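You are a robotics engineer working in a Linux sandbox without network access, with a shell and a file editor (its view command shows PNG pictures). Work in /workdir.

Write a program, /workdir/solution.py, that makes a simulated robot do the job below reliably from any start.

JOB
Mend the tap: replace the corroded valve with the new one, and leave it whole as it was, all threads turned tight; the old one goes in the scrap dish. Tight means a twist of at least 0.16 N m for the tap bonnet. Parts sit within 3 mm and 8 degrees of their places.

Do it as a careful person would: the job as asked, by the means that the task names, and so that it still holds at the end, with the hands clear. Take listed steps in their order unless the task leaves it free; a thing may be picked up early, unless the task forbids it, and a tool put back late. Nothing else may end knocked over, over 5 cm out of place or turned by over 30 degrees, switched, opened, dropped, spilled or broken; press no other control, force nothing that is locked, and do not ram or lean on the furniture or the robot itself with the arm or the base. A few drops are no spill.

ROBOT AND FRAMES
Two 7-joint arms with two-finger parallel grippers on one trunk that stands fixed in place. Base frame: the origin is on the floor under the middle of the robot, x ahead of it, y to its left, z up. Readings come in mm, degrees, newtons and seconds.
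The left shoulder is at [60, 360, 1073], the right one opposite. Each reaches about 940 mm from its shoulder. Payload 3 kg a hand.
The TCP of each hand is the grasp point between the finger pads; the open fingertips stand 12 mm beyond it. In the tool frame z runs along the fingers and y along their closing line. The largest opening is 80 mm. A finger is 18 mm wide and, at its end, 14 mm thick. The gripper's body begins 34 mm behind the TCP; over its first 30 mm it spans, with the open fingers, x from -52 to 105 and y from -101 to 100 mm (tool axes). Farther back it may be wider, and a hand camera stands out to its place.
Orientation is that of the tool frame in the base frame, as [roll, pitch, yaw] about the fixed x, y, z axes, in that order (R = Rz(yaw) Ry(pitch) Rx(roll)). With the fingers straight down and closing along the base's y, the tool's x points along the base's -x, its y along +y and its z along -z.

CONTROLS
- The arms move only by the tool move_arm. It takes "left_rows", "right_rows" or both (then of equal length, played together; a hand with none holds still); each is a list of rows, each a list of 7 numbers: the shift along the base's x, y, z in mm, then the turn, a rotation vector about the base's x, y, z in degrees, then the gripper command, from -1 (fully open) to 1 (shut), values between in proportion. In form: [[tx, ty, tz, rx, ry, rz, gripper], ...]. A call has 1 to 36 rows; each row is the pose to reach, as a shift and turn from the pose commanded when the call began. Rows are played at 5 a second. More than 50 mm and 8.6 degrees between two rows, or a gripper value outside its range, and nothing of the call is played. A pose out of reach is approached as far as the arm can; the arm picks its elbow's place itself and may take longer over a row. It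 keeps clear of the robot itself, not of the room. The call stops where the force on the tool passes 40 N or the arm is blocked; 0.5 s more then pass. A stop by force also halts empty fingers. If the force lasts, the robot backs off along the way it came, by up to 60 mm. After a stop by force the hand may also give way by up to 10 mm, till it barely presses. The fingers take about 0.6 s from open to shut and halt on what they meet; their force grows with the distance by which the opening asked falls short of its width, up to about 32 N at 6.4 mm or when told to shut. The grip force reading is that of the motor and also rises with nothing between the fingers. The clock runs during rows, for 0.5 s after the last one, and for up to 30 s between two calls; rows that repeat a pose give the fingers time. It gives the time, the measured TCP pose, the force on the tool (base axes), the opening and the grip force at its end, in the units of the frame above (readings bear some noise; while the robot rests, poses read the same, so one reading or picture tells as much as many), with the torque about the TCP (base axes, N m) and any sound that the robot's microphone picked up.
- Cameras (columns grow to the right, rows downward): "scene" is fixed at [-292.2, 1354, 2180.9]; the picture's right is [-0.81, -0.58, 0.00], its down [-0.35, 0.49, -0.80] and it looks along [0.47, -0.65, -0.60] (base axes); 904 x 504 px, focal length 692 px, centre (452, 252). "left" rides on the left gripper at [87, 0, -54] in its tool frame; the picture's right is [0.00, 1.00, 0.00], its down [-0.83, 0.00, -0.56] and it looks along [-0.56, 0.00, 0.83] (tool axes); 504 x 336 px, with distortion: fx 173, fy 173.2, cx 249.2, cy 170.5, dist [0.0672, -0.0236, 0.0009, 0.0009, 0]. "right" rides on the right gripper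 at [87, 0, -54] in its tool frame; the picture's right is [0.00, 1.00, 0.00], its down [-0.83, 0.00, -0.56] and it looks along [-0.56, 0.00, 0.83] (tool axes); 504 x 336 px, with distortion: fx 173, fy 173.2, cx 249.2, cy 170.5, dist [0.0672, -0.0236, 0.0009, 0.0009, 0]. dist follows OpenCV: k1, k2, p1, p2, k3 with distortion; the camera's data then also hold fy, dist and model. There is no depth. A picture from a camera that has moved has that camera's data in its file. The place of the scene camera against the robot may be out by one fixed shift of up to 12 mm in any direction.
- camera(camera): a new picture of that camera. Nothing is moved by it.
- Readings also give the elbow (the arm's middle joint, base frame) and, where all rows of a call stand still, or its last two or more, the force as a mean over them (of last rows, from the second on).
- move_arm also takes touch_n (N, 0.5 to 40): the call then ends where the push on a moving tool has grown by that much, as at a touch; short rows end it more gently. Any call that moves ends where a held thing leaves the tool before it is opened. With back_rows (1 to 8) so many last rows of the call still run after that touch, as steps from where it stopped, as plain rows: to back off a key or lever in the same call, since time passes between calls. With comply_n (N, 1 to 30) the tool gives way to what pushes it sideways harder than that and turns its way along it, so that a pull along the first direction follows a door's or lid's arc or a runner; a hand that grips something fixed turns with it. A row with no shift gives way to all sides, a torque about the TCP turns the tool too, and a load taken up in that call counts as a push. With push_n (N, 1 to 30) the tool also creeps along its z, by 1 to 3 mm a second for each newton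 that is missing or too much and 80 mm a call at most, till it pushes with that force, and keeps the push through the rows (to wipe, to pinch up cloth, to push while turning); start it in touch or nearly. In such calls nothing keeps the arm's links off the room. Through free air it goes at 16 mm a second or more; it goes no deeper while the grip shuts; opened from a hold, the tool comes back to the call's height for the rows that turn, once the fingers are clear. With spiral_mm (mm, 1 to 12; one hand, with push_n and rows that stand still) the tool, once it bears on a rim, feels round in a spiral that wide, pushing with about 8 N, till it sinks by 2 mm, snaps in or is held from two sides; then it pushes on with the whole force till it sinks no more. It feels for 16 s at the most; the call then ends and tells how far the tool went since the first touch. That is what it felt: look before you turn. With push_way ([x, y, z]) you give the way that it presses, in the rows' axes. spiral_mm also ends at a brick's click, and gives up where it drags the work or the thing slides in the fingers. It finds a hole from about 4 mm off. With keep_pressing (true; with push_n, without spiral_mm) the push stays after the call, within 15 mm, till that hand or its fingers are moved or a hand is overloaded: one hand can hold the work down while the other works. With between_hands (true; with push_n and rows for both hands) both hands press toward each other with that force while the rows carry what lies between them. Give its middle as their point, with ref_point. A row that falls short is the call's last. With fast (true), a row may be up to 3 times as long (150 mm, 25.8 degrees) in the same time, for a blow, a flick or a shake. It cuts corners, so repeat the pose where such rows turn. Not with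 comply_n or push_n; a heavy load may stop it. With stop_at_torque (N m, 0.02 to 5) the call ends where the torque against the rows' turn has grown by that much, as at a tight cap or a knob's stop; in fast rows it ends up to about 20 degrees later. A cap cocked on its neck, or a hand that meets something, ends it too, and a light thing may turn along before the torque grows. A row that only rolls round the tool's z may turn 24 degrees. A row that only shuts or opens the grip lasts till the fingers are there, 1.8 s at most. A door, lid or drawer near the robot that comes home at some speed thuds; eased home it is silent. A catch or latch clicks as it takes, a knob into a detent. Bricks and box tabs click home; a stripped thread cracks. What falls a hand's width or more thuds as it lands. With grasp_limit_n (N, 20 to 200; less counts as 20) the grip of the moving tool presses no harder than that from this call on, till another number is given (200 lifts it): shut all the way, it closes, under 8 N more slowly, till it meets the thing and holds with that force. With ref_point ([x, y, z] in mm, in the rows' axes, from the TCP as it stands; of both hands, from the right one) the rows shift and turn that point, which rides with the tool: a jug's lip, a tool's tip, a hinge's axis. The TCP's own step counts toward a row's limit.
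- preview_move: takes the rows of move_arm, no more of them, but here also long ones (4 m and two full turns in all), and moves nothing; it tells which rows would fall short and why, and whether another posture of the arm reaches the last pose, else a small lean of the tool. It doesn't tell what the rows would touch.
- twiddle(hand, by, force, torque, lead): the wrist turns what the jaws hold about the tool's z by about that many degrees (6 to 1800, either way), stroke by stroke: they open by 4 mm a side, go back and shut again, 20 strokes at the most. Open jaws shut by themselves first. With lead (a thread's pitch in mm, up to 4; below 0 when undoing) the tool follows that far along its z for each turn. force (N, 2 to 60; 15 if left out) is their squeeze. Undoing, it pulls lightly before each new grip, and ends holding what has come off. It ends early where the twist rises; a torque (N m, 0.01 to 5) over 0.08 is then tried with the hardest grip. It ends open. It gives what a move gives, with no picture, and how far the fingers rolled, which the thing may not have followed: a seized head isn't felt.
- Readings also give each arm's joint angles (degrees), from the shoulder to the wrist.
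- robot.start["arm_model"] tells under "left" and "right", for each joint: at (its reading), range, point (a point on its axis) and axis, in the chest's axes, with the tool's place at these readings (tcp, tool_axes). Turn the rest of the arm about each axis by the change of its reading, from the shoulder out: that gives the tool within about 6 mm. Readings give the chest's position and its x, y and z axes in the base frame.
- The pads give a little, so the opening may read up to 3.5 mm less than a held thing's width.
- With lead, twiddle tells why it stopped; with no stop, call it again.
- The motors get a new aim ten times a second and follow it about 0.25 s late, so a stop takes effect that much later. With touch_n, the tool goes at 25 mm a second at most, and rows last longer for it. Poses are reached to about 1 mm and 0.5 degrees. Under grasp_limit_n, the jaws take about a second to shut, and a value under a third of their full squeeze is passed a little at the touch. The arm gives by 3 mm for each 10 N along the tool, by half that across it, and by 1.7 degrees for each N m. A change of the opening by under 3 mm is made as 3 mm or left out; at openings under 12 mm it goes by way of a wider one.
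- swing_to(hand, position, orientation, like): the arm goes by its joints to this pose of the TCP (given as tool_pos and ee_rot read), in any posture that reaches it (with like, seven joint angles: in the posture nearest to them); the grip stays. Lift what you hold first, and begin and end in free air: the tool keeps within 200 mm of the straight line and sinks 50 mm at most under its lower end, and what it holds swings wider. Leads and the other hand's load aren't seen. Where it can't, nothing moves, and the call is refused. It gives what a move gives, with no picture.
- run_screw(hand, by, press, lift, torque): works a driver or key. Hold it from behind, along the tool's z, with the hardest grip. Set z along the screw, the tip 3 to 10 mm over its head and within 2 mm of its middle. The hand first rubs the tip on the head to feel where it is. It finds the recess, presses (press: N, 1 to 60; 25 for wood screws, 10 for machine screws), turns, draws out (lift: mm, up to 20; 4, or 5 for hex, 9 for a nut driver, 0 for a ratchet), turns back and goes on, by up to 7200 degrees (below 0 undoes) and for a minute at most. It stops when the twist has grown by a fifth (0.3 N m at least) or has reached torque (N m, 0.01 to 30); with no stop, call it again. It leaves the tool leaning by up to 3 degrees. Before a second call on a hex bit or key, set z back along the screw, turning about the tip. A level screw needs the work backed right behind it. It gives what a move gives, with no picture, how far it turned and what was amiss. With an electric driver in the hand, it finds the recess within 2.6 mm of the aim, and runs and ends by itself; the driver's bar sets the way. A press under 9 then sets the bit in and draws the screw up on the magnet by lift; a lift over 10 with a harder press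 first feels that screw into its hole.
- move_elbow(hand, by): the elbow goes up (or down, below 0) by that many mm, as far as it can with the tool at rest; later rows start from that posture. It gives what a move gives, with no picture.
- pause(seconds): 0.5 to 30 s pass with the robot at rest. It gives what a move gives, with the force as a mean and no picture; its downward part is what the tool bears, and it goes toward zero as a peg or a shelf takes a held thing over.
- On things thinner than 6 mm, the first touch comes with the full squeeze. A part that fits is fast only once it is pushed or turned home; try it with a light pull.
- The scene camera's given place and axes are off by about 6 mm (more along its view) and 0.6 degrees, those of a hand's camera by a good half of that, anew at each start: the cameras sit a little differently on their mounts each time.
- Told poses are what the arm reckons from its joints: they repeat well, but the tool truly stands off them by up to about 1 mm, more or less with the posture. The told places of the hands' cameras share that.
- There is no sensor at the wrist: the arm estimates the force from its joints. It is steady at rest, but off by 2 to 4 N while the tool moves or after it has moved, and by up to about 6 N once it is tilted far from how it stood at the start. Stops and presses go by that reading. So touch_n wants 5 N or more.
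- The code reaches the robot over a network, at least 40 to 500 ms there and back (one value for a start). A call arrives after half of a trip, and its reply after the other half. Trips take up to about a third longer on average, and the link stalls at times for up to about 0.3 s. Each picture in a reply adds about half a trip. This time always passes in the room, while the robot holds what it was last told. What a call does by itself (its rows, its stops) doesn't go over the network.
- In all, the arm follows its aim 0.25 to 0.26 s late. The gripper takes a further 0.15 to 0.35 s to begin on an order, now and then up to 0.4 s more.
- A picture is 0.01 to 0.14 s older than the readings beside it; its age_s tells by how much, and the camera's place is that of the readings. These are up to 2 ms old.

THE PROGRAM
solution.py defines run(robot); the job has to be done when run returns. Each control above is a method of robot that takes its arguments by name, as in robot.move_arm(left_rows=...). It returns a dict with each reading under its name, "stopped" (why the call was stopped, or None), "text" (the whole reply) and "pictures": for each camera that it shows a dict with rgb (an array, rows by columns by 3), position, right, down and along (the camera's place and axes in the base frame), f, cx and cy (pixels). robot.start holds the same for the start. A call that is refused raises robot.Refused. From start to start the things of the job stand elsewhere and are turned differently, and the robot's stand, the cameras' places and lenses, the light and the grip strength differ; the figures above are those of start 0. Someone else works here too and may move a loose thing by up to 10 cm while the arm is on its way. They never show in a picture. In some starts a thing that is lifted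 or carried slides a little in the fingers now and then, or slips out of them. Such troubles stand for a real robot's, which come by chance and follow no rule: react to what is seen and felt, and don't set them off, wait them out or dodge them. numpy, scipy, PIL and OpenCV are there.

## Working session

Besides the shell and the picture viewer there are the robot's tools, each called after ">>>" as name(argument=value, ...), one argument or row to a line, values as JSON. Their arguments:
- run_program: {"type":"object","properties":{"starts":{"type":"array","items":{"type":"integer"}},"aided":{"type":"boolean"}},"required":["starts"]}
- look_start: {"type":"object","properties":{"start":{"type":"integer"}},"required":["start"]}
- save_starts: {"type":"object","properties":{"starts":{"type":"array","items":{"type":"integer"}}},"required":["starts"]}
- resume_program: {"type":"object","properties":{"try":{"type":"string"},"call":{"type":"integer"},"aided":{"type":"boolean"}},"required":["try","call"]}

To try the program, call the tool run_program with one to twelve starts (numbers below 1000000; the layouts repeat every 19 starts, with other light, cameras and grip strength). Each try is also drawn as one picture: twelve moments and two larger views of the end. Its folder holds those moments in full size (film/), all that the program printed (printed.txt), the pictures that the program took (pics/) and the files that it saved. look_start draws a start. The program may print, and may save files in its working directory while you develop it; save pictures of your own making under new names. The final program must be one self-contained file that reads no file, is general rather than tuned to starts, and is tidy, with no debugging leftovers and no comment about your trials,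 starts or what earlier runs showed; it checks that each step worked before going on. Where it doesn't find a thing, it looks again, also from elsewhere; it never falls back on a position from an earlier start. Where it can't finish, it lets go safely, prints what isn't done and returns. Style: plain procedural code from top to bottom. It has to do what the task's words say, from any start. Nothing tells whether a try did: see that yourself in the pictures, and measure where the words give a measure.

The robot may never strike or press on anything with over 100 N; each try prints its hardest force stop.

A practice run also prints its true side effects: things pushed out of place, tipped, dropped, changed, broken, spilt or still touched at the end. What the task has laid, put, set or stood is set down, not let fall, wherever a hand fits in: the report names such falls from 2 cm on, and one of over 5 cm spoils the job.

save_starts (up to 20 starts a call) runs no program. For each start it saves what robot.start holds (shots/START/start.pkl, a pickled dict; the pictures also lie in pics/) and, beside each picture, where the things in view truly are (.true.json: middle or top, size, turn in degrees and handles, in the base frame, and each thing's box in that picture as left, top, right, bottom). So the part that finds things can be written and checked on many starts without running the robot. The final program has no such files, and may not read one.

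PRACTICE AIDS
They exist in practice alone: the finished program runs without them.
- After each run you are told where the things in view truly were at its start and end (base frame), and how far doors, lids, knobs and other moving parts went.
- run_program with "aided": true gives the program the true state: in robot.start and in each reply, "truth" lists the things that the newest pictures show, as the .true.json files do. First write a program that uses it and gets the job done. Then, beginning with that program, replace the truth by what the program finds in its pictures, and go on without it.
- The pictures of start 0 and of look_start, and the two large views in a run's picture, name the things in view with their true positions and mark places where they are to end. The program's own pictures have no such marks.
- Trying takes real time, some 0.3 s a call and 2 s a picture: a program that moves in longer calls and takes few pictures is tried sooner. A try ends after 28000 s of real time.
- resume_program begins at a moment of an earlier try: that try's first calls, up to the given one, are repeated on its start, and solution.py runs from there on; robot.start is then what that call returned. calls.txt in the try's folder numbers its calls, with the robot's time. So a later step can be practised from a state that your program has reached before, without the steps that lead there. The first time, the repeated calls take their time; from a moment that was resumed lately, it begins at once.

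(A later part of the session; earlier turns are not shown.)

```bash
cd /workdir && cat build.sh && wc -l src/*.py && cat src/1_head.py src/2_see.py
```

```text
#!/bin/sh
cd /workdir; cat src/[0-9]_*.py > solution.py
[ "$1" = dev ] && cat dev/tail.py >> solution.py
python -c "import solution" && wc -l solution.py
  134 src/1_head.py
  292 src/2_see.py
  176 src/3_move.py
  406 src/4_job.py
 1008 total
"""Mend the tap: swap the corroded valve for the new one, and put the old one in the scrap dish.

Lengths are in mm and angles in degrees. Unless said otherwise, places are given in the tap's
frame: the origin is on the table under the bonnet, x points away from the table's front edge,
y along the pipe toward the wooden block, and z up. A pose of the hand is [x, y, z, yaw, tilt]:
at yaw 0 the jaws close along y, and a tilt above 0 points the fingers forward.
"""
import contextlib
import itertools
from types import SimpleNamespace

import cv2
import numpy as np
from scipy import ndimage, optimize
from scipy.spatial.transform import Rotation


# ---------------------------------------------------------------- shapes

def drum(radius, low, high, top_radius=None):
    """Corners of an upright cylinder or cone."""
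    angles = np.radians(np.arange(0, 360, 22.5))
    return np.array([[r * np.cos(a), r * np.sin(a), z]
                     for r, z in ((radius, low), (top_radius or radius, high)) for a in angles])


def box(*ranges):
    """All the points with these coordinates."""
    return np.array(list(itertools.product(*ranges)), float)


def valve(name, colour, hold):
    return SimpleNamespace(name=name, pieces=[(colour, drum(8.5, 0, 10)), (colour, drum(4, 10, 44))], height=44,
                           rests=(0, 97), hold=hold, width=8, yaw=0, waist=(35, 8), seat=58, caught=73, under=78)


# pieces: convex pieces with their colours. rests: the pitches at which the thing can lie.
# hold, width, yaw: the height of the TCP over its foot, the opening and the hand's yaw when it is put in.
# waist: the same height and opening for taking it when it has fallen over.
# seat: the height of its foot on the tap. caught: the height below which the tap guides it.
# under: the height of the tap without it.
NEW_VALVE = valve('new valve', 'brass', 36)
OLD_VALVE = valve('corroded valve', 'green', 37)
BUSH = SimpleNamespace(
    name='guide bush', pieces=[('white', drum(12, 7, 19)), ('white', drum(8.7, 0, 7)),
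                               ('black', drum(4.7, 0, 0)), ('black', drum(4.7, 19, 19))],
    height=19, rests=(0, 90), hold=21.5, width=24, yaw=0, waist=(17, 24), seat=71, caught=95, under=102)
BONNET = SimpleNamespace(
    name='bonnet', pieces=[('brass', drum(17.7, 0, 36)), ('brass', drum(9, 36, 52, 5)),
                           ('dark', drum(6, -25.5, 25.5)[:, [0, 2, 1]] + [0, 0, 58])],
    height=64, rests=(0, 90), hold=57, width=12, yaw=-90, waist=(27, 35), seat=76, caught=87, under=102)
DISH = SimpleNamespace(
    name='scrap dish', pieces=[('grey', box((-54, 54), (-44, 44), (0, 22)))], height=22, rests=(0,))
THINGS = (DISH, BONNET, BUSH, NEW_VALVE, OLD_VALVE)

TAP = [('grey', box((-38, 38), (-96, 96), (0, 11))), ('brass', box((-12, 12), (-80, 102), (11, 66))),
       ('brass', box((-25, 25), (45, 80), (11, 73))), ('brass', drum(18, 11, 78))]
BOLTS = np.vstack([box((-28, 28), (-88, 88), (11.3,)), box((-14, 14), (62,), (71.3,))])
BOLT_RADII = (5.3, 5.3, 5.3, 5.3, 4.2, 4.2)
TIGHT_TOP = 134          # top of the bonnet's handle when it is screwed home
PITCH = 1.5              # of the bonnet's thread
TWIST = 0.45             # N m at which the bonnet counts as tight, well over the noise of the reading
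TRIES = 6                # for each step
TABLE_RANGE = (660, 820)  # heights over the floor at which the table is looked for
TALLEST = 280            # nothing on the table is taller
LEAFLET_SLOPE = 4        # the leaflets lean back: they rise this much for each mm

# The hand without its fingers, in the tool frame: body, side box, camera and wrist.
HAND = np.vstack([box((-22, -7, 7, 22), np.linspace(-102, 102, 18), (-34,)),
                  box((-32, 32), np.linspace(-102, 102, 9), (-70, -105)),
                  box((-54, -38), (-16, 0, 16), (-40, -88)),
                  box((40, 56, 72, 90), (-16, 0, 16), (-46,)), box((108,), (-16, 0, 16), (-70,)),
                  drum(90, -110, -150), drum(60, -200, -260)])
FINGERTIPS = 12          # how far they stand beyond the TCP
SHOULDER = np.array([60, 360, 1073])

# Spots in the base frame from which the tap is looked for.
STANDS = ((650, 120), (430, 100), (450, 330), (650, 330), (500, -100))
# Spots and yaws from which the table is searched.
LOOKOUTS = ((-100, -100, 0), (-100, 100, 0), (40, 0, -90), (40, -60, 45), (-60, -280, -20), (-60, 260, 0), (-180, 0, 0))

# The map of the table has one cell a millimetre.
MAP_X, MAP_Y = np.arange(-380, 260), np.arange(-520, 560)
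MAP_CORNER = np.array([MAP_X[0], MAP_Y[0]])

now = SimpleNamespace()


class Stuck(Exception):
    """The job cannot go on."""


class Mishap(Stuck):
    """A step went wrong in a way that another attempt may mend."""


def spin(yaw, pitch=0):
    return Rotation.from_euler('ZY', [yaw, pitch], degrees=True)


def heading(yaw):
    return np.array([np.cos(np.radians(yaw)), np.sin(np.radians(yaw))])


def to_base(points, frame=None):
    frame = now.frame if frame is None else frame
    return np.asarray(points, float) @ spin(frame[3]).as_matrix().T + frame[:3]


def from_base(points):
    return (np.asarray(points, float) - now.frame[:3]) @ spin(now.frame[3]).as_matrix()


def placed(thing, place):
    """The pieces of a thing whose middle is at place = [x, y, z, yaw, pitch]."""
    turn = spin(place[3], place[4]).as_matrix()
    return [(colour, (corners - [0, 0, thing.height / 2]) @ turn.T + place[:3]) for colour, corners in thing.pieces]


def corners_of(thing, place):
    return np.vstack([corners for _, corners in placed(thing, place)])


def in_dish(point):
    return DISH.place is not None and (abs(spin(-DISH.place[3]).apply(point[:3] - DISH.place[:3])) < [48, 38, 22]).all()


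def obstacles(but=()):
    """The pieces of the tap and of the loose things whose place is known."""
    pieces = TAP + [('brass', drum(27 if now.stack > 110 else 13, 78, now.stack))]
    for thing in THINGS:
        if thing.place is not None and thing not in but:
            pieces += placed(thing, thing.place)
    return pieces

# ---------------------------------------------------------------- pictures

def camera_of(picture, mount=None):
    """Place and axes of a hand camera in the base frame, corrected for how it sits on its mount."""
    mount = now.mount if mount is None else mount
    axes = np.array([picture['right'], picture['down'], picture['along']], float)
    return (picture['position'] + mount[:3] @ axes,
            Rotation.from_rotvec(mount[3:], degrees=True).as_matrix().T @ axes)


def project(picture, points, mount=None):
    """Pixels of points in the base frame."""
    origin, axes = camera_of(picture, mount)
    local = (points - origin) @ axes.T
    depth = np.maximum(local[..., 2], 1e-3)
    x, y = local[..., 0] / depth, local[..., 1] / depth
    k1, k2, p1, p2, k3 = picture['dist']
    r2 = np.minimum(x * x + y * y, 3.2)
    scale = 1 + r2 * (k1 + r2 * (k2 + r2 * k3))
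    x, y = (x * scale + 2 * p1 * x * y + p2 * (r2 + 2 * x * x),
            y * scale + 2 * p2 * x * y + p1 * (r2 + 2 * y * y))
    return np.stack([picture['f'] * x + picture['cx'], picture['fy'] * y + picture['cy']], -1)


def sample(image, pixels):
    pixels = np.clip(pixels, -10, 10000).astype(np.float32)
    return cv2.remap(image, pixels[..., 0], pixels[..., 1], cv2.INTER_LINEAR)


def unhidden(picture):
    """1 where the picture isn't taken up by the hand, else 0."""
    rows, columns = np.indices(picture['rgb'].shape[:2])
    below, aside = rows - picture['cy'], abs(columns - picture['cx'])
    return ((below < 32) | (below < 115) & (aside < 52) & picture.get('open', True)).astype(np.float32)


def tap_guesses(picture):
    """The frames [x, y, z, yaw] that look most like the tap's plate in a picture."""
    blue = np.log(picture['rgb'][..., 2].astype(np.float32) + 25)
    red = np.log(picture['rgb'][..., 0].astype(np.float32) + 25)
    spots = cv2.GaussianBlur(blue, (0, 0), 1) - cv2.GaussianBlur(blue, (0, 0), 2.2)
    spots *= unhidden(picture)
    peaks = np.argwhere((spots == ndimage.maximum_filter(spots, 5)) & (spots > 0.02))
    peaks = peaks[np.argsort(-spots[tuple(peaks.T)])[:250], ::-1].astype(float)
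    if len(peaks) < 2:
        return []
    matrix = np.array([[picture['f'], 0, picture['cx']], [0, picture['fy'], picture['cy']], [0, 0, 1]])
    origin, axes = camera_of(picture)
    flat = cv2.undistortPoints(peaks[:, None], matrix, np.array(picture['dist'], float))[:, 0]
    rays = np.c_[flat, np.ones(len(flat))] @ axes
    rays = rays[rays[:, 2] < -0.5]
    rays /= -rays[:, 2:]

    # Any two spots may be the bolts at the ends of a long side: their distance then gives the height.
    first, second = np.nonzero(~np.eye(len(rays), dtype=bool))
    along = rays[second] - rays[first]
    depth = (BOLTS[1, 1] - BOLTS[0, 1]) / np.linalg.norm(along, axis=1)
    table = origin[2] - depth - BOLTS[0, 2]
    keep = (table > TABLE_RANGE[0]) & (table < TABLE_RANGE[1]) & (along[:, 1] > 0)
    if not keep.any():
        return []
    y = np.tile(along[keep] / np.linalg.norm(along[keep], axis=1)[:, None], (2, 1))
    x = np.cross(y, [0, 0, 1])
    corners = np.tile(origin + rays[first[keep]] * depth[keep, None], (2, 1))
    sides = np.repeat(BOLTS[[0, 2], 0], keep.sum())[:, None]
    middles = corners - sides * x - BOLTS[0, 1] * y - [0, 0, BOLTS[0, 2]]

    def at(image, points):
        points = (middles[:, None] + points[:, :1] * x[:, None] + points[:, 1:2] * y[:, None]
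                  + points[:, 2:] * [0, 0, 1])
        return sample(image, project(picture, points))

    def stronger(image, points, others, by):
        return np.clip((at(image, points) - at(image, others)) / by, 0, 1)

    long, short = box((-1, 1), (-70, -50, -30, -10, 10, 30, 50, 70), (10,)), box((-15, 0, 15), (-1, 1), (10,))
    rim = np.vstack([long * [31, 1, 1], short * [1, 90, 1]])
    outside = np.vstack([long * [47, 1, 1], short * [1, 106, 1]])
    pipe = box((0,), (-55, -40, -25, 0, 25), (58,))
    edge = stronger(red, outside, rim, 0.4).mean(1)
    bolts = np.minimum(stronger(blue, BOLTS[:4], BOLTS[:4] * [1, 0.86, 1], 0.3),
                       stronger(blue, BOLTS[:4], BOLTS[:4] * [0.55, 1, 1], 0.3)).mean(1)
    block = np.clip(at(ndimage.maximum_filter(spots, 3), BOLTS[4:]) / 0.08, 0, 1).mean(1)
    brass = np.clip((at(red - blue, pipe) - np.median(at(red - blue, outside), axis=1)[:, None]) / 0.3, 0, 1).mean(1)
    scores = 0.4 * edge + 0.3 * bolts + 0.15 * block + 0.15 * brass
    return [np.array([*middles[k], np.degrees(np.arctan2(x[k, 1], x[k, 0]))])
            for k in np.argsort(-scores)[:6] if scores[k] > 0.55]


def find_bolt(picture, number, reach):
    """The pixel of a bolt that lies within reach of where it should, or None."""
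    radius, cell = BOLT_RADII[number], 0.5
    inner = np.arange(-radius - 3, radius + 3 + cell / 2, cell)
    outer = inner[0] - reach + cell * np.arange(len(inner) + round(2 * reach / cell))
    pixels = project(picture, to_base(BOLTS[number] + box(outer, outer, (0,)))).reshape(len(outer), -1, 2)
    if sample(unhidden(picture), pixels).min() < 1:
        return None
    distance = np.hypot(*np.meshgrid(inner, inner))
    disc = np.clip((radius - distance) / 2 + 0.5, 0, 1).astype(np.float32)
    match = cv2.matchTemplate(sample(picture['rgb'][..., 2].astype(np.float32), pixels), disc,
                              cv2.TM_CCOEFF_NORMED, mask=(distance <= radius + 3).astype(np.float32))
    match = np.nan_to_num(match, posinf=0, neginf=0)
    i, j = np.unravel_index(match.argmax(), match.shape)
    if min(i, j) == 0 or max(i, j) == len(match) - 1 or match[i, j] < 0.8:
        return None
    peak = [k + (c - a) / 2 / max(2 * b - a - c, 1e-6)
            for k, (a, b, c) in ((i, match[i - 1:i + 2, j]), (j, match[i, j - 1:j + 2]))]
    return project(picture, to_base(BOLTS[number] + [peak[0] * cell - reach, peak[1] * cell - reach, 0]))


def calibrate(pictures, felt=False):
    """Fit the tap's frame and the camera's mount to the bolts; tell how many bolts fit.

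    With felt, the height of the frame is known by touch and stays."""
    for reach in (10, 5, 3):
        found = [(picture, number, find_bolt(picture, number, reach))
                 for picture in pictures for number in range(len(BOLTS))]
        found = [bolt for bolt in found if bolt[2] is not None]
        if len(found) < 3:
            return 0
        start = np.r_[now.frame, np.zeros(6)]
        weights = [0, 0, 10 if felt else 0, 0] + [0.08] * 3 + [0.7] * 3

        def errors(guess):
            points = to_base(BOLTS, guess[:4])
            return np.concatenate([project(picture, points[number], guess[4:]) - pixel
                                   for picture, number, pixel in found] + [weights * (guess - start)])

        fit = optimize.least_squares(errors, np.r_[now.frame, now.mount], loss='soft_l1', f_scale=0.5)
        now.frame, now.mount = fit.x[:4], fit.x[4:]
    return int((np.linalg.norm(fit.fun[:-10].reshape(-1, 2), axis=1) < 1.5).sum())


def spot_tap(picture):
    """Set the frame to the tap, if the picture shows it with at least four of its bolts."""
    best = 3, now.frame
    for frame in tap_guesses(picture):
        now.frame, now.mount = frame, np.zeros(6)
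        count = calibrate([picture])
        if count > best[0]:
            best = count, now.frame
    now.frame, now.mount = best[1], np.zeros(6)
    return best[0] > 3


def top_view(picture):
    """A picture as it falls on the table's map: where it shows wood or paper, and how much of each colour."""
    logs = np.log(cv2.GaussianBlur(picture['rgb'].astype(np.float32), (0, 0), 0.7) + 6)
    x, y, z = np.broadcast_arrays(MAP_X[:, None], MAP_Y, 0)
    pixels = project(picture, to_base(np.stack([x, y, z], -1)))
    seen = sample(unhidden(picture), pixels) > 0.99
    tones = sample(logs @ np.float32([[1, 1, 1], [0, -1, 0], [0, 0, -1]]), pixels)

    # Colours are judged against the lit wood in front of the tap and the grey of its plate.
    if now.wood is None:
        bare = tones[seen & (abs(x + 100) < 50) & (abs(y - 50) < 300)]
        now.wood = np.median(bare[bare[:, 0] >= np.median(bare[:, 0])], axis=0)
        now.neutral = min(np.median(tones[(abs(x + 29) < 5) & (abs(y + 15) < 55), 2]) - now.wood[2], -0.15)
    light, red, warm = np.moveaxis(tones - now.wood, -1, 0)
    paper = warm < 0.8 * now.neutral

    # Glare makes the wood paler and shade makes it warmer, so things are also set against the wood near them.
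    warm = warm + 0.3 * np.maximum(light, -1.2)
    wood = seen & (abs(warm) < 0.2) & (red + 0.1 * light < 0.13) & (light > -1.2) & ~paper
    weight = wood.astype(np.float32)
    warm, light = (image - cv2.blur(image * weight, (61, 61)) / (cv2.blur(weight, (61, 61)) + 0.02)
                   for image in (warm, light))
    grey = np.clip((-warm - 0.07) / 0.1, 0, 1)
    black = np.clip((-0.7 * light - warm - 0.7) / 0.4, 0, 1)
    return SimpleNamespace(
        eye=from_base(camera_of(picture)[0]), seen=seen, wood=wood, paper=paper,
        brass=np.clip((warm - 0.1) / 0.2, 0, 1), green=np.clip((-red - 0.3) / 0.2, 0, 1), grey=grey,
        black=black, dark=np.maximum(grey, black), white=grey * np.clip((light + 0.5) / 0.4, 0, 1))


def cast(view, points):
    """Where points appear on the table, seen from the camera."""
    return view.eye[:2] + (points[:, :2] - view.eye[:2]) * view.eye[2] / np.maximum(view.eye[2] - points[:, 2:], 10)


def paint(mask, corner, outline, value=1):
    hull = cv2.convexHull(np.round((outline - corner)[:, ::-1] * 16).astype(np.int32))
    cv2.fillConvexPoly(mask, hull, value, shift=4)


def in_sight(view, thing=None):
    """The cells of the map that a view shows, without the floor and what known things cover.

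    A thing that is looked for still shows in front of those of another colour."""
    colour = thing and thing.pieces[0][0]
    alike, other = np.zeros((2, *view.seen.shape), np.uint8)
    for tone, corners in obstacles([thing]):
        paint(alike if colour in (tone, None) else other, MAP_CORNER, cast(view, corners))
    if thing:
        other[getattr(view, colour) > 0.5] = 0
    if thing is BUSH:
        alike[MAP_X[:, None] > now.wall] = 1
    return view.seen & ~now.floor & (cv2.dilate(alike, np.ones((9, 9), np.uint8)) == 0) & (other == 0)


def likeness(thing, place, view, sight):
    """How well a thing at this place accounts for the colours in and round its outline, 0 to 1."""
    pieces = sorted(placed(thing, place), key=lambda piece: -np.linalg.norm(piece[1].mean(0) - view.eye))
    outlines = [cast(view, corners) for _, corners in pieces]
    rim = 12 if thing is DISH else 6
    low = np.floor(np.vstack(outlines).min(0)).astype(int) - rim - MAP_CORNER
    high = np.ceil(np.vstack(outlines).max(0)).astype(int) + rim + 1 - MAP_CORNER
    if (low < 0).any() or (high > sight.shape).any():
        return 0
    window = np.s_[low[0]:high[0], low[1]:high[1]]
    labels = np.zeros(high - low, np.uint8)
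    for number, outline in enumerate(outlines):
        paint(labels, MAP_CORNER + low, outline, number + 1)
    inside = (labels > 0) & sight[window]
    around = (cv2.dilate(labels, np.ones((2 * rim + 1,) * 2, np.uint8)) > 0) & (labels == 0) & sight[window]
    hits = sum(getattr(view, colour)[window][inside & (labels == number + 1)].sum()
               for number, (colour, _) in enumerate(pieces))
    hidden = (labels > 0).sum() - inside.sum()
    return hits / (inside.sum() + 0.7 * hidden + getattr(view, thing.pieces[0][0])[window][around].sum())


def climb(score, place, steps):
    """The best score near a place, and where; what has a step of 0 stays."""
    moves = np.diag(steps)[np.flatnonzero(steps)]
    fit = optimize.minimize(lambda x: -score(place + x @ moves), np.zeros(len(moves)), method='Nelder-Mead',
                            options=dict(initial_simplex=np.eye(len(moves) + 1, len(moves), -1), xatol=0.08, fatol=0.01))
    return -fit.fun, place + fit.x @ moves


def guesses(thing, eye, spot, heights, pitches):
    """Places at which the first piece of a thing would appear at this spot of the map."""
    offset = thing.height / 2 - thing.pieces[0][1][:, 2].mean()
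    for z, pitch in itertools.product(heights, pitches):
        for yaw in range(0, 360, 30) if pitch else range(0, 180, 20) if thing in (BONNET, DISH) else (0,):
            axis = spin(yaw, pitch).apply([0, 0, offset])
            yield np.array([*spot + (eye[:2] - spot) * (z - axis[2]) / eye[2] + axis[:2], z, yaw, pitch])


def find(thing, views, fallen=False):
    """How well the views agree on a place for a thing, and that place. One that has fallen may lie on the tap."""
    sights = [in_sight(view, thing) for view in views]

    def score(place):
        return np.prod([likeness(thing, place, *pair) for pair in zip(views, sights)]) ** (1 / len(views))

    colour, corners = thing.pieces[0]
    size, eye = int(np.ptp(corners[:, 1])), views[0].eye
    shown = (getattr(views[0], colour) * sights[0]).astype(np.float32)
    blobs = cv2.blur(shown, (size, size)) - cv2.blur(shown, (size * 2 + 15, size * 2 + 15))
    blobs[~now.table] = 0
    fits = []
    for _ in range(4):
        cell = np.array(np.unravel_index(blobs.argmax(), blobs.shape))
        if blobs[tuple(cell)] < 0.12:
            break
        cv2.circle(blobs, (int(cell[1]), int(cell[0])), size + 15, 0, -1)
        ground = 4 if thing is not DISH and in_dish(np.r_[cell + MAP_CORNER, 0]) else 0
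        for pitch in thing.rests:
            height = ground - corners_of(thing, [0, 0, 0, 0, pitch])[:, 2].min()
            starts = list(guesses(thing, eye, cell + MAP_CORNER, [height], [pitch]))
            fits.append(climb(score, max(starts, key=score), [4, 4, 0, 12 * (len(starts) > 1), 0]))
        if fallen:
            starts = [start for start in guesses(thing, eye, cell + MAP_CORNER, range(20, 111, 15), (0, 50, 90, 130))
                      if (abs(start[:2]) < [55, 115]).all()]
            for start in sorted(starts, key=score)[-3:]:
                quality, place = climb(score, start, [4, 4, 6, 15, 15])
                if place[2] > 12:
                    fits.append((0.93 * quality, np.r_[place[:3], place[3] + 180 * (place[4] < 0), abs(place[4])]))
    fits = [fit for fit in fits if fit[0] and now.table[tuple(fit[1][:2].astype(int) - MAP_CORNER)]]
    return max(fits, key=lambda fit: fit[0] - np.linalg.norm(fit[1][:2] - eye[:2]) / 1500, default=(0, None))


def map_table(views):
    """Note the table top, the floor beside it, and the foot of the leaflets that stand at its back."""
    def opened(mask, size):
        return cv2.morphologyEx(mask.astype(np.uint8), cv2.MORPH_OPEN, np.ones(size, np.uint8)) > 0

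    sights = [in_sight(view) for view in views]
    wood = opened(np.any([view.wood & sight for view, sight in zip(views, sights)], 0), (9, 9))
    paper = opened(np.any([view.paper & sight for view, sight in zip(views, sights)], 0) & ~wood, (21, 61))
    paper[MAP_X < 40] = False
    paper[-1] = True
    now.wall = ndimage.grey_opening(ndimage.minimum_filter1d(MAP_X[paper.argmax(0)], 61), 201)
    ahead = MAP_X[:, None] < now.wall
    labels, _ = ndimage.label(wood & ahead)
    table = np.zeros(wood.shape, np.uint8)
    paint(table, 0, np.argwhere(labels == 1 + np.bincount(labels.ravel())[1:].argmax()))
    now.inland = ndimage.distance_transform_edt(np.pad(table, 1))[1:-1, 1:-1]
    now.table = (now.inland > 4) & ahead
    now.floor = ~now.table & (MAP_X[:, None] < now.wall - 10)
```

```bash
cd /workdir && cat src/3_move.py
```

```text
# ---------------------------------------------------------------- moving

def pose_to_base(pose):
    return np.r_[to_base(pose[:3]), pose[3] + now.frame[3], pose[4]]


def pose_from_base(pose):
    return np.r_[from_base(pose[:3]), pose[3] - now.frame[3], pose[4]]


def attitude(pose):
    return spin(pose[3], 180 - pose[4])


def raised(pose, by):
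    return np.add(pose, [0, 0, by, 0, 0])


def reading(name):
    return now.reply[f'{now.hand}_{name}']


def here():
    """The pose that the hand was last told to take."""
    return pose_from_base(now.aim)


def measured():
    """The pose that the hand reads."""
    _, y, z = Rotation.from_euler('xyz', reading('ee_rot'), degrees=True).as_matrix().T
    yaw = np.degrees(np.arctan2(-y[0], y[1]))
    tilt = np.degrees(np.arctan2(z[0] * y[1] - z[1] * y[0], -z[2]))
    return pose_from_base([*reading('tool_pos'), now.aim[3] + (yaw - now.aim[3] + 180) % 360 - 180, tilt])


def start_from_reading():
    now.aim = pose_to_base(measured())
    now.turn = Rotation.from_euler('xyz', reading('ee_rot'), degrees=True)


def rows_to(poses):
    rows = [[*pose[:3] - now.aim[:3], *(attitude(pose) * now.turn.inv()).as_rotvec(degrees=True), 1 - now.gap / 40]
            for pose in map(pose_to_base, poses)]
    return {now.hand + '_rows': np.array(rows).tolist()}


def play(poses, **stops):
    """Run along a straight leg in one call; tell whether a touch or a twist ended it."""
    start, end = here(), poses[-1]
    now.reply = now.robot.move_arm(**rows_to(poses), **stops)
    stopped = now.reply['stopped']
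    if stopped and (end != start).any():
        way = end - start
        end = start + way * np.clip((measured() - start) @ way / (way @ way), 0, 1)
    now.aim = pose_to_base(end)
    now.turn = attitude(now.aim)
    astray = np.linalg.norm((measured() - end)[:3]) > 8
    if astray:
        start_from_reading()
    if now.held and (reading('finger_gap') < 3 or 'left the tool' in (stopped or '')):
        thing, now.held = now.held, None
        thing.fell_at = here()[:2]
        raise Mishap(f'the {thing.name} slipped out of the fingers')
    if astray or stopped and not stops:
        raise Mishap(f'the hand did not get to its aim ({stopped or "out of reach"})')
    return bool(stopped)


def move(pose, step=None, turn=None, settle=0, **stops):
    """Go straight to a pose by so many mm and degrees a row; tell whether a touch or a twist ended it."""
    start, pose = here(), np.array(pose, float)
    way = pose - start
    roll = abs(way[[0, 1, 2, 4]]).max() < 0.01
    step, turn = step or (25 if now.held else 40), turn or (19 if roll else 8)
    count = int(np.ceil(max(np.linalg.norm(way[:3]) / step, np.hypot(*way[3:]) / turn) - 0.001))
    poses = [start + way * (k + 1) / count for k in range(count)] + [pose] * settle
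    size = min(36, int(175 / turn)) if np.hypot(*way[3:]) > 175 else 36
    return any(play(poses[k:k + size], **stops) for k in range(0, len(poses), size))


def lower(height, step=2.5):
    """Go straight down to a height, feeling for a touch; tell whether there was one."""
    return move(raised(here(), height - here()[2]), step, touch_n=6)


def jaws(gap):
    """Ask for an opening, and tell the one that the jaws come to."""
    if gap != now.gap:
        now.gap, now.held = gap, None
        play([here()])
    return reading('finger_gap')


def hold(thing, place, swing=0):
    """Note that the jaws hold a thing at this place, and by how much the hand should tilt to set it down."""
    now.load = (corners_of(thing, place) - here()[:3]) @ attitude(here()).as_matrix()
    now.held, now.level, thing.place = thing, here()[4] + swing, None


def picture():
    return dict(now.robot.camera(camera=now.hand)['pictures'][now.hand], open=now.gap == 80)


# ---------------------------------------------------------------- planning

def attitudes(poses):
    return Rotation.from_euler('ZY', np.c_[poses[:, 3], 180 - poses[:, 4]], degrees=True).as_matrix()


def in_reach(poses):
    """For each pose, whether the left arm can take it, and rise from it."""
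    x, y, z = (to_base(poses[:, :3] - 207 * attitudes(poses)[..., 2]) - SHOULDER).T
    twist = poses[:, 3] + now.frame[3] - np.degrees(np.arctan2(y, x))
    spans = np.hypot(np.hypot(x, y) - 88, [z, np.maximum(z, now.frame[2] + 400 - SHOULDER[2])])
    return (spans.min(0) > 265) & (spans.max(0) < 712) & (twist > -180) & (twist < 95)


def room(poses, gaps, but=()):
    """For each pose, the distance between the hand with its load and the nearest thing; below 0 it may touch."""
    fingers = box((-9, 0, 9), (-14, -0.1, 0.1, 14), (FINGERTIPS, -4, -20))
    points = np.tile(np.vstack([fingers, HAND] + ([now.load] if now.held else [])), (len(poses), 1, 1))
    points[:, :len(fingers), 1] += np.sign(fingers[:, 1]) * np.reshape(gaps, (-1, 1)) / 2
    points = points @ attitudes(poses).transpose(0, 2, 1) + poses[:, None, :3]
    x, y, z = np.moveaxis(points, -1, 0)
    leaflets = np.maximum(np.interp(y, MAP_Y, now.wall) + z / LEAFLET_SLOPE - x, z - TALLEST).min(1)
    solid = z[:, len(fingers):len(fingers) + len(HAND)].min(1)
    for _, corners in obstacles(but):
        middle, half = (corners.max(0) + corners.min(0)) / 2, np.maximum(np.ptp(corners, axis=0) / 2, [8, 8, 0])
        solid = np.minimum(solid, (abs(points - middle) - half).max(-1).min(1))
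    return np.min([leaflets, solid, 5 * solid - 12], axis=0)


def choose(plans, costs, gaps, but=()):
    """Of plans, each a row of poses, the number of the one in reach with the most room for its cost; and that room."""
    plans = np.array(plans, float)
    rooms = np.full(len(plans), -np.inf)
    near = np.all([in_reach(poses) for poses in plans.transpose(1, 0, 2)], axis=0)
    if near.any():
        gaps = np.broadcast_to(gaps, len(plans))[near]
        rooms[near] = np.min([room(poses, gaps, but) for poses in plans[near].transpose(1, 0, 2)], axis=0)
    for k in np.argsort(costs - np.minimum(rooms, 15))[:min(near.sum(), 20)]:
        way = [*np.linspace(here(), raised(plans[k, 0], 60), 6)[1:], *plans[k]]
        if 'fall short' not in now.robot.preview_move(**rows_to(way))['text']:
            return k, rooms[k]
    return None, -np.inf


def travel(pose, settle=0):
    """Go to a pose: straight up, across as low as there is room for, and straight down."""
    way = np.linspace(here(), pose, 25)
    way[:, 2] = way[:, 2].max()
    if abs(way[0] - way[-1]).max() > 3:
        while way[0, 2] < TALLEST + 80 and room(way, reading('finger_gap')).min() < 12:
            way[:, 2] += 10
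        move(way[0])
        move(way[-1])
    move(pose, settle=settle)


def free_spot(thing):
    """A spot on the table, near the tap and far from other things, at which the hand can turn over a thing."""
    spots = box(range(-220, 61, 20), range(-340, 341, 20))
    cells = tuple((spots - MAP_CORNER).astype(int).T)
    inland = now.inland[cells] * now.table[cells]
    spots, inland = spots[inland > 45], inland[inland > 45]
    costs = np.linalg.norm(spots, axis=1) / 40 + np.maximum(80 - inland, 0) / 10
    for other in THINGS:
        if other is not thing and other.place is not None:
            costs += np.maximum(190 - np.linalg.norm(spots - other.place[:2], axis=1), 0) / 20
    plans = [[[*spot, thing.hold, yaw, 0] for yaw in (-90, -60, -30, 0)] for spot in spots]
    best, spare = choose(plans, costs, 70, [thing])
    if spare < 0:
        raise Stuck(f'there is no free spot for the {thing.name}')
    return spots[best]
```

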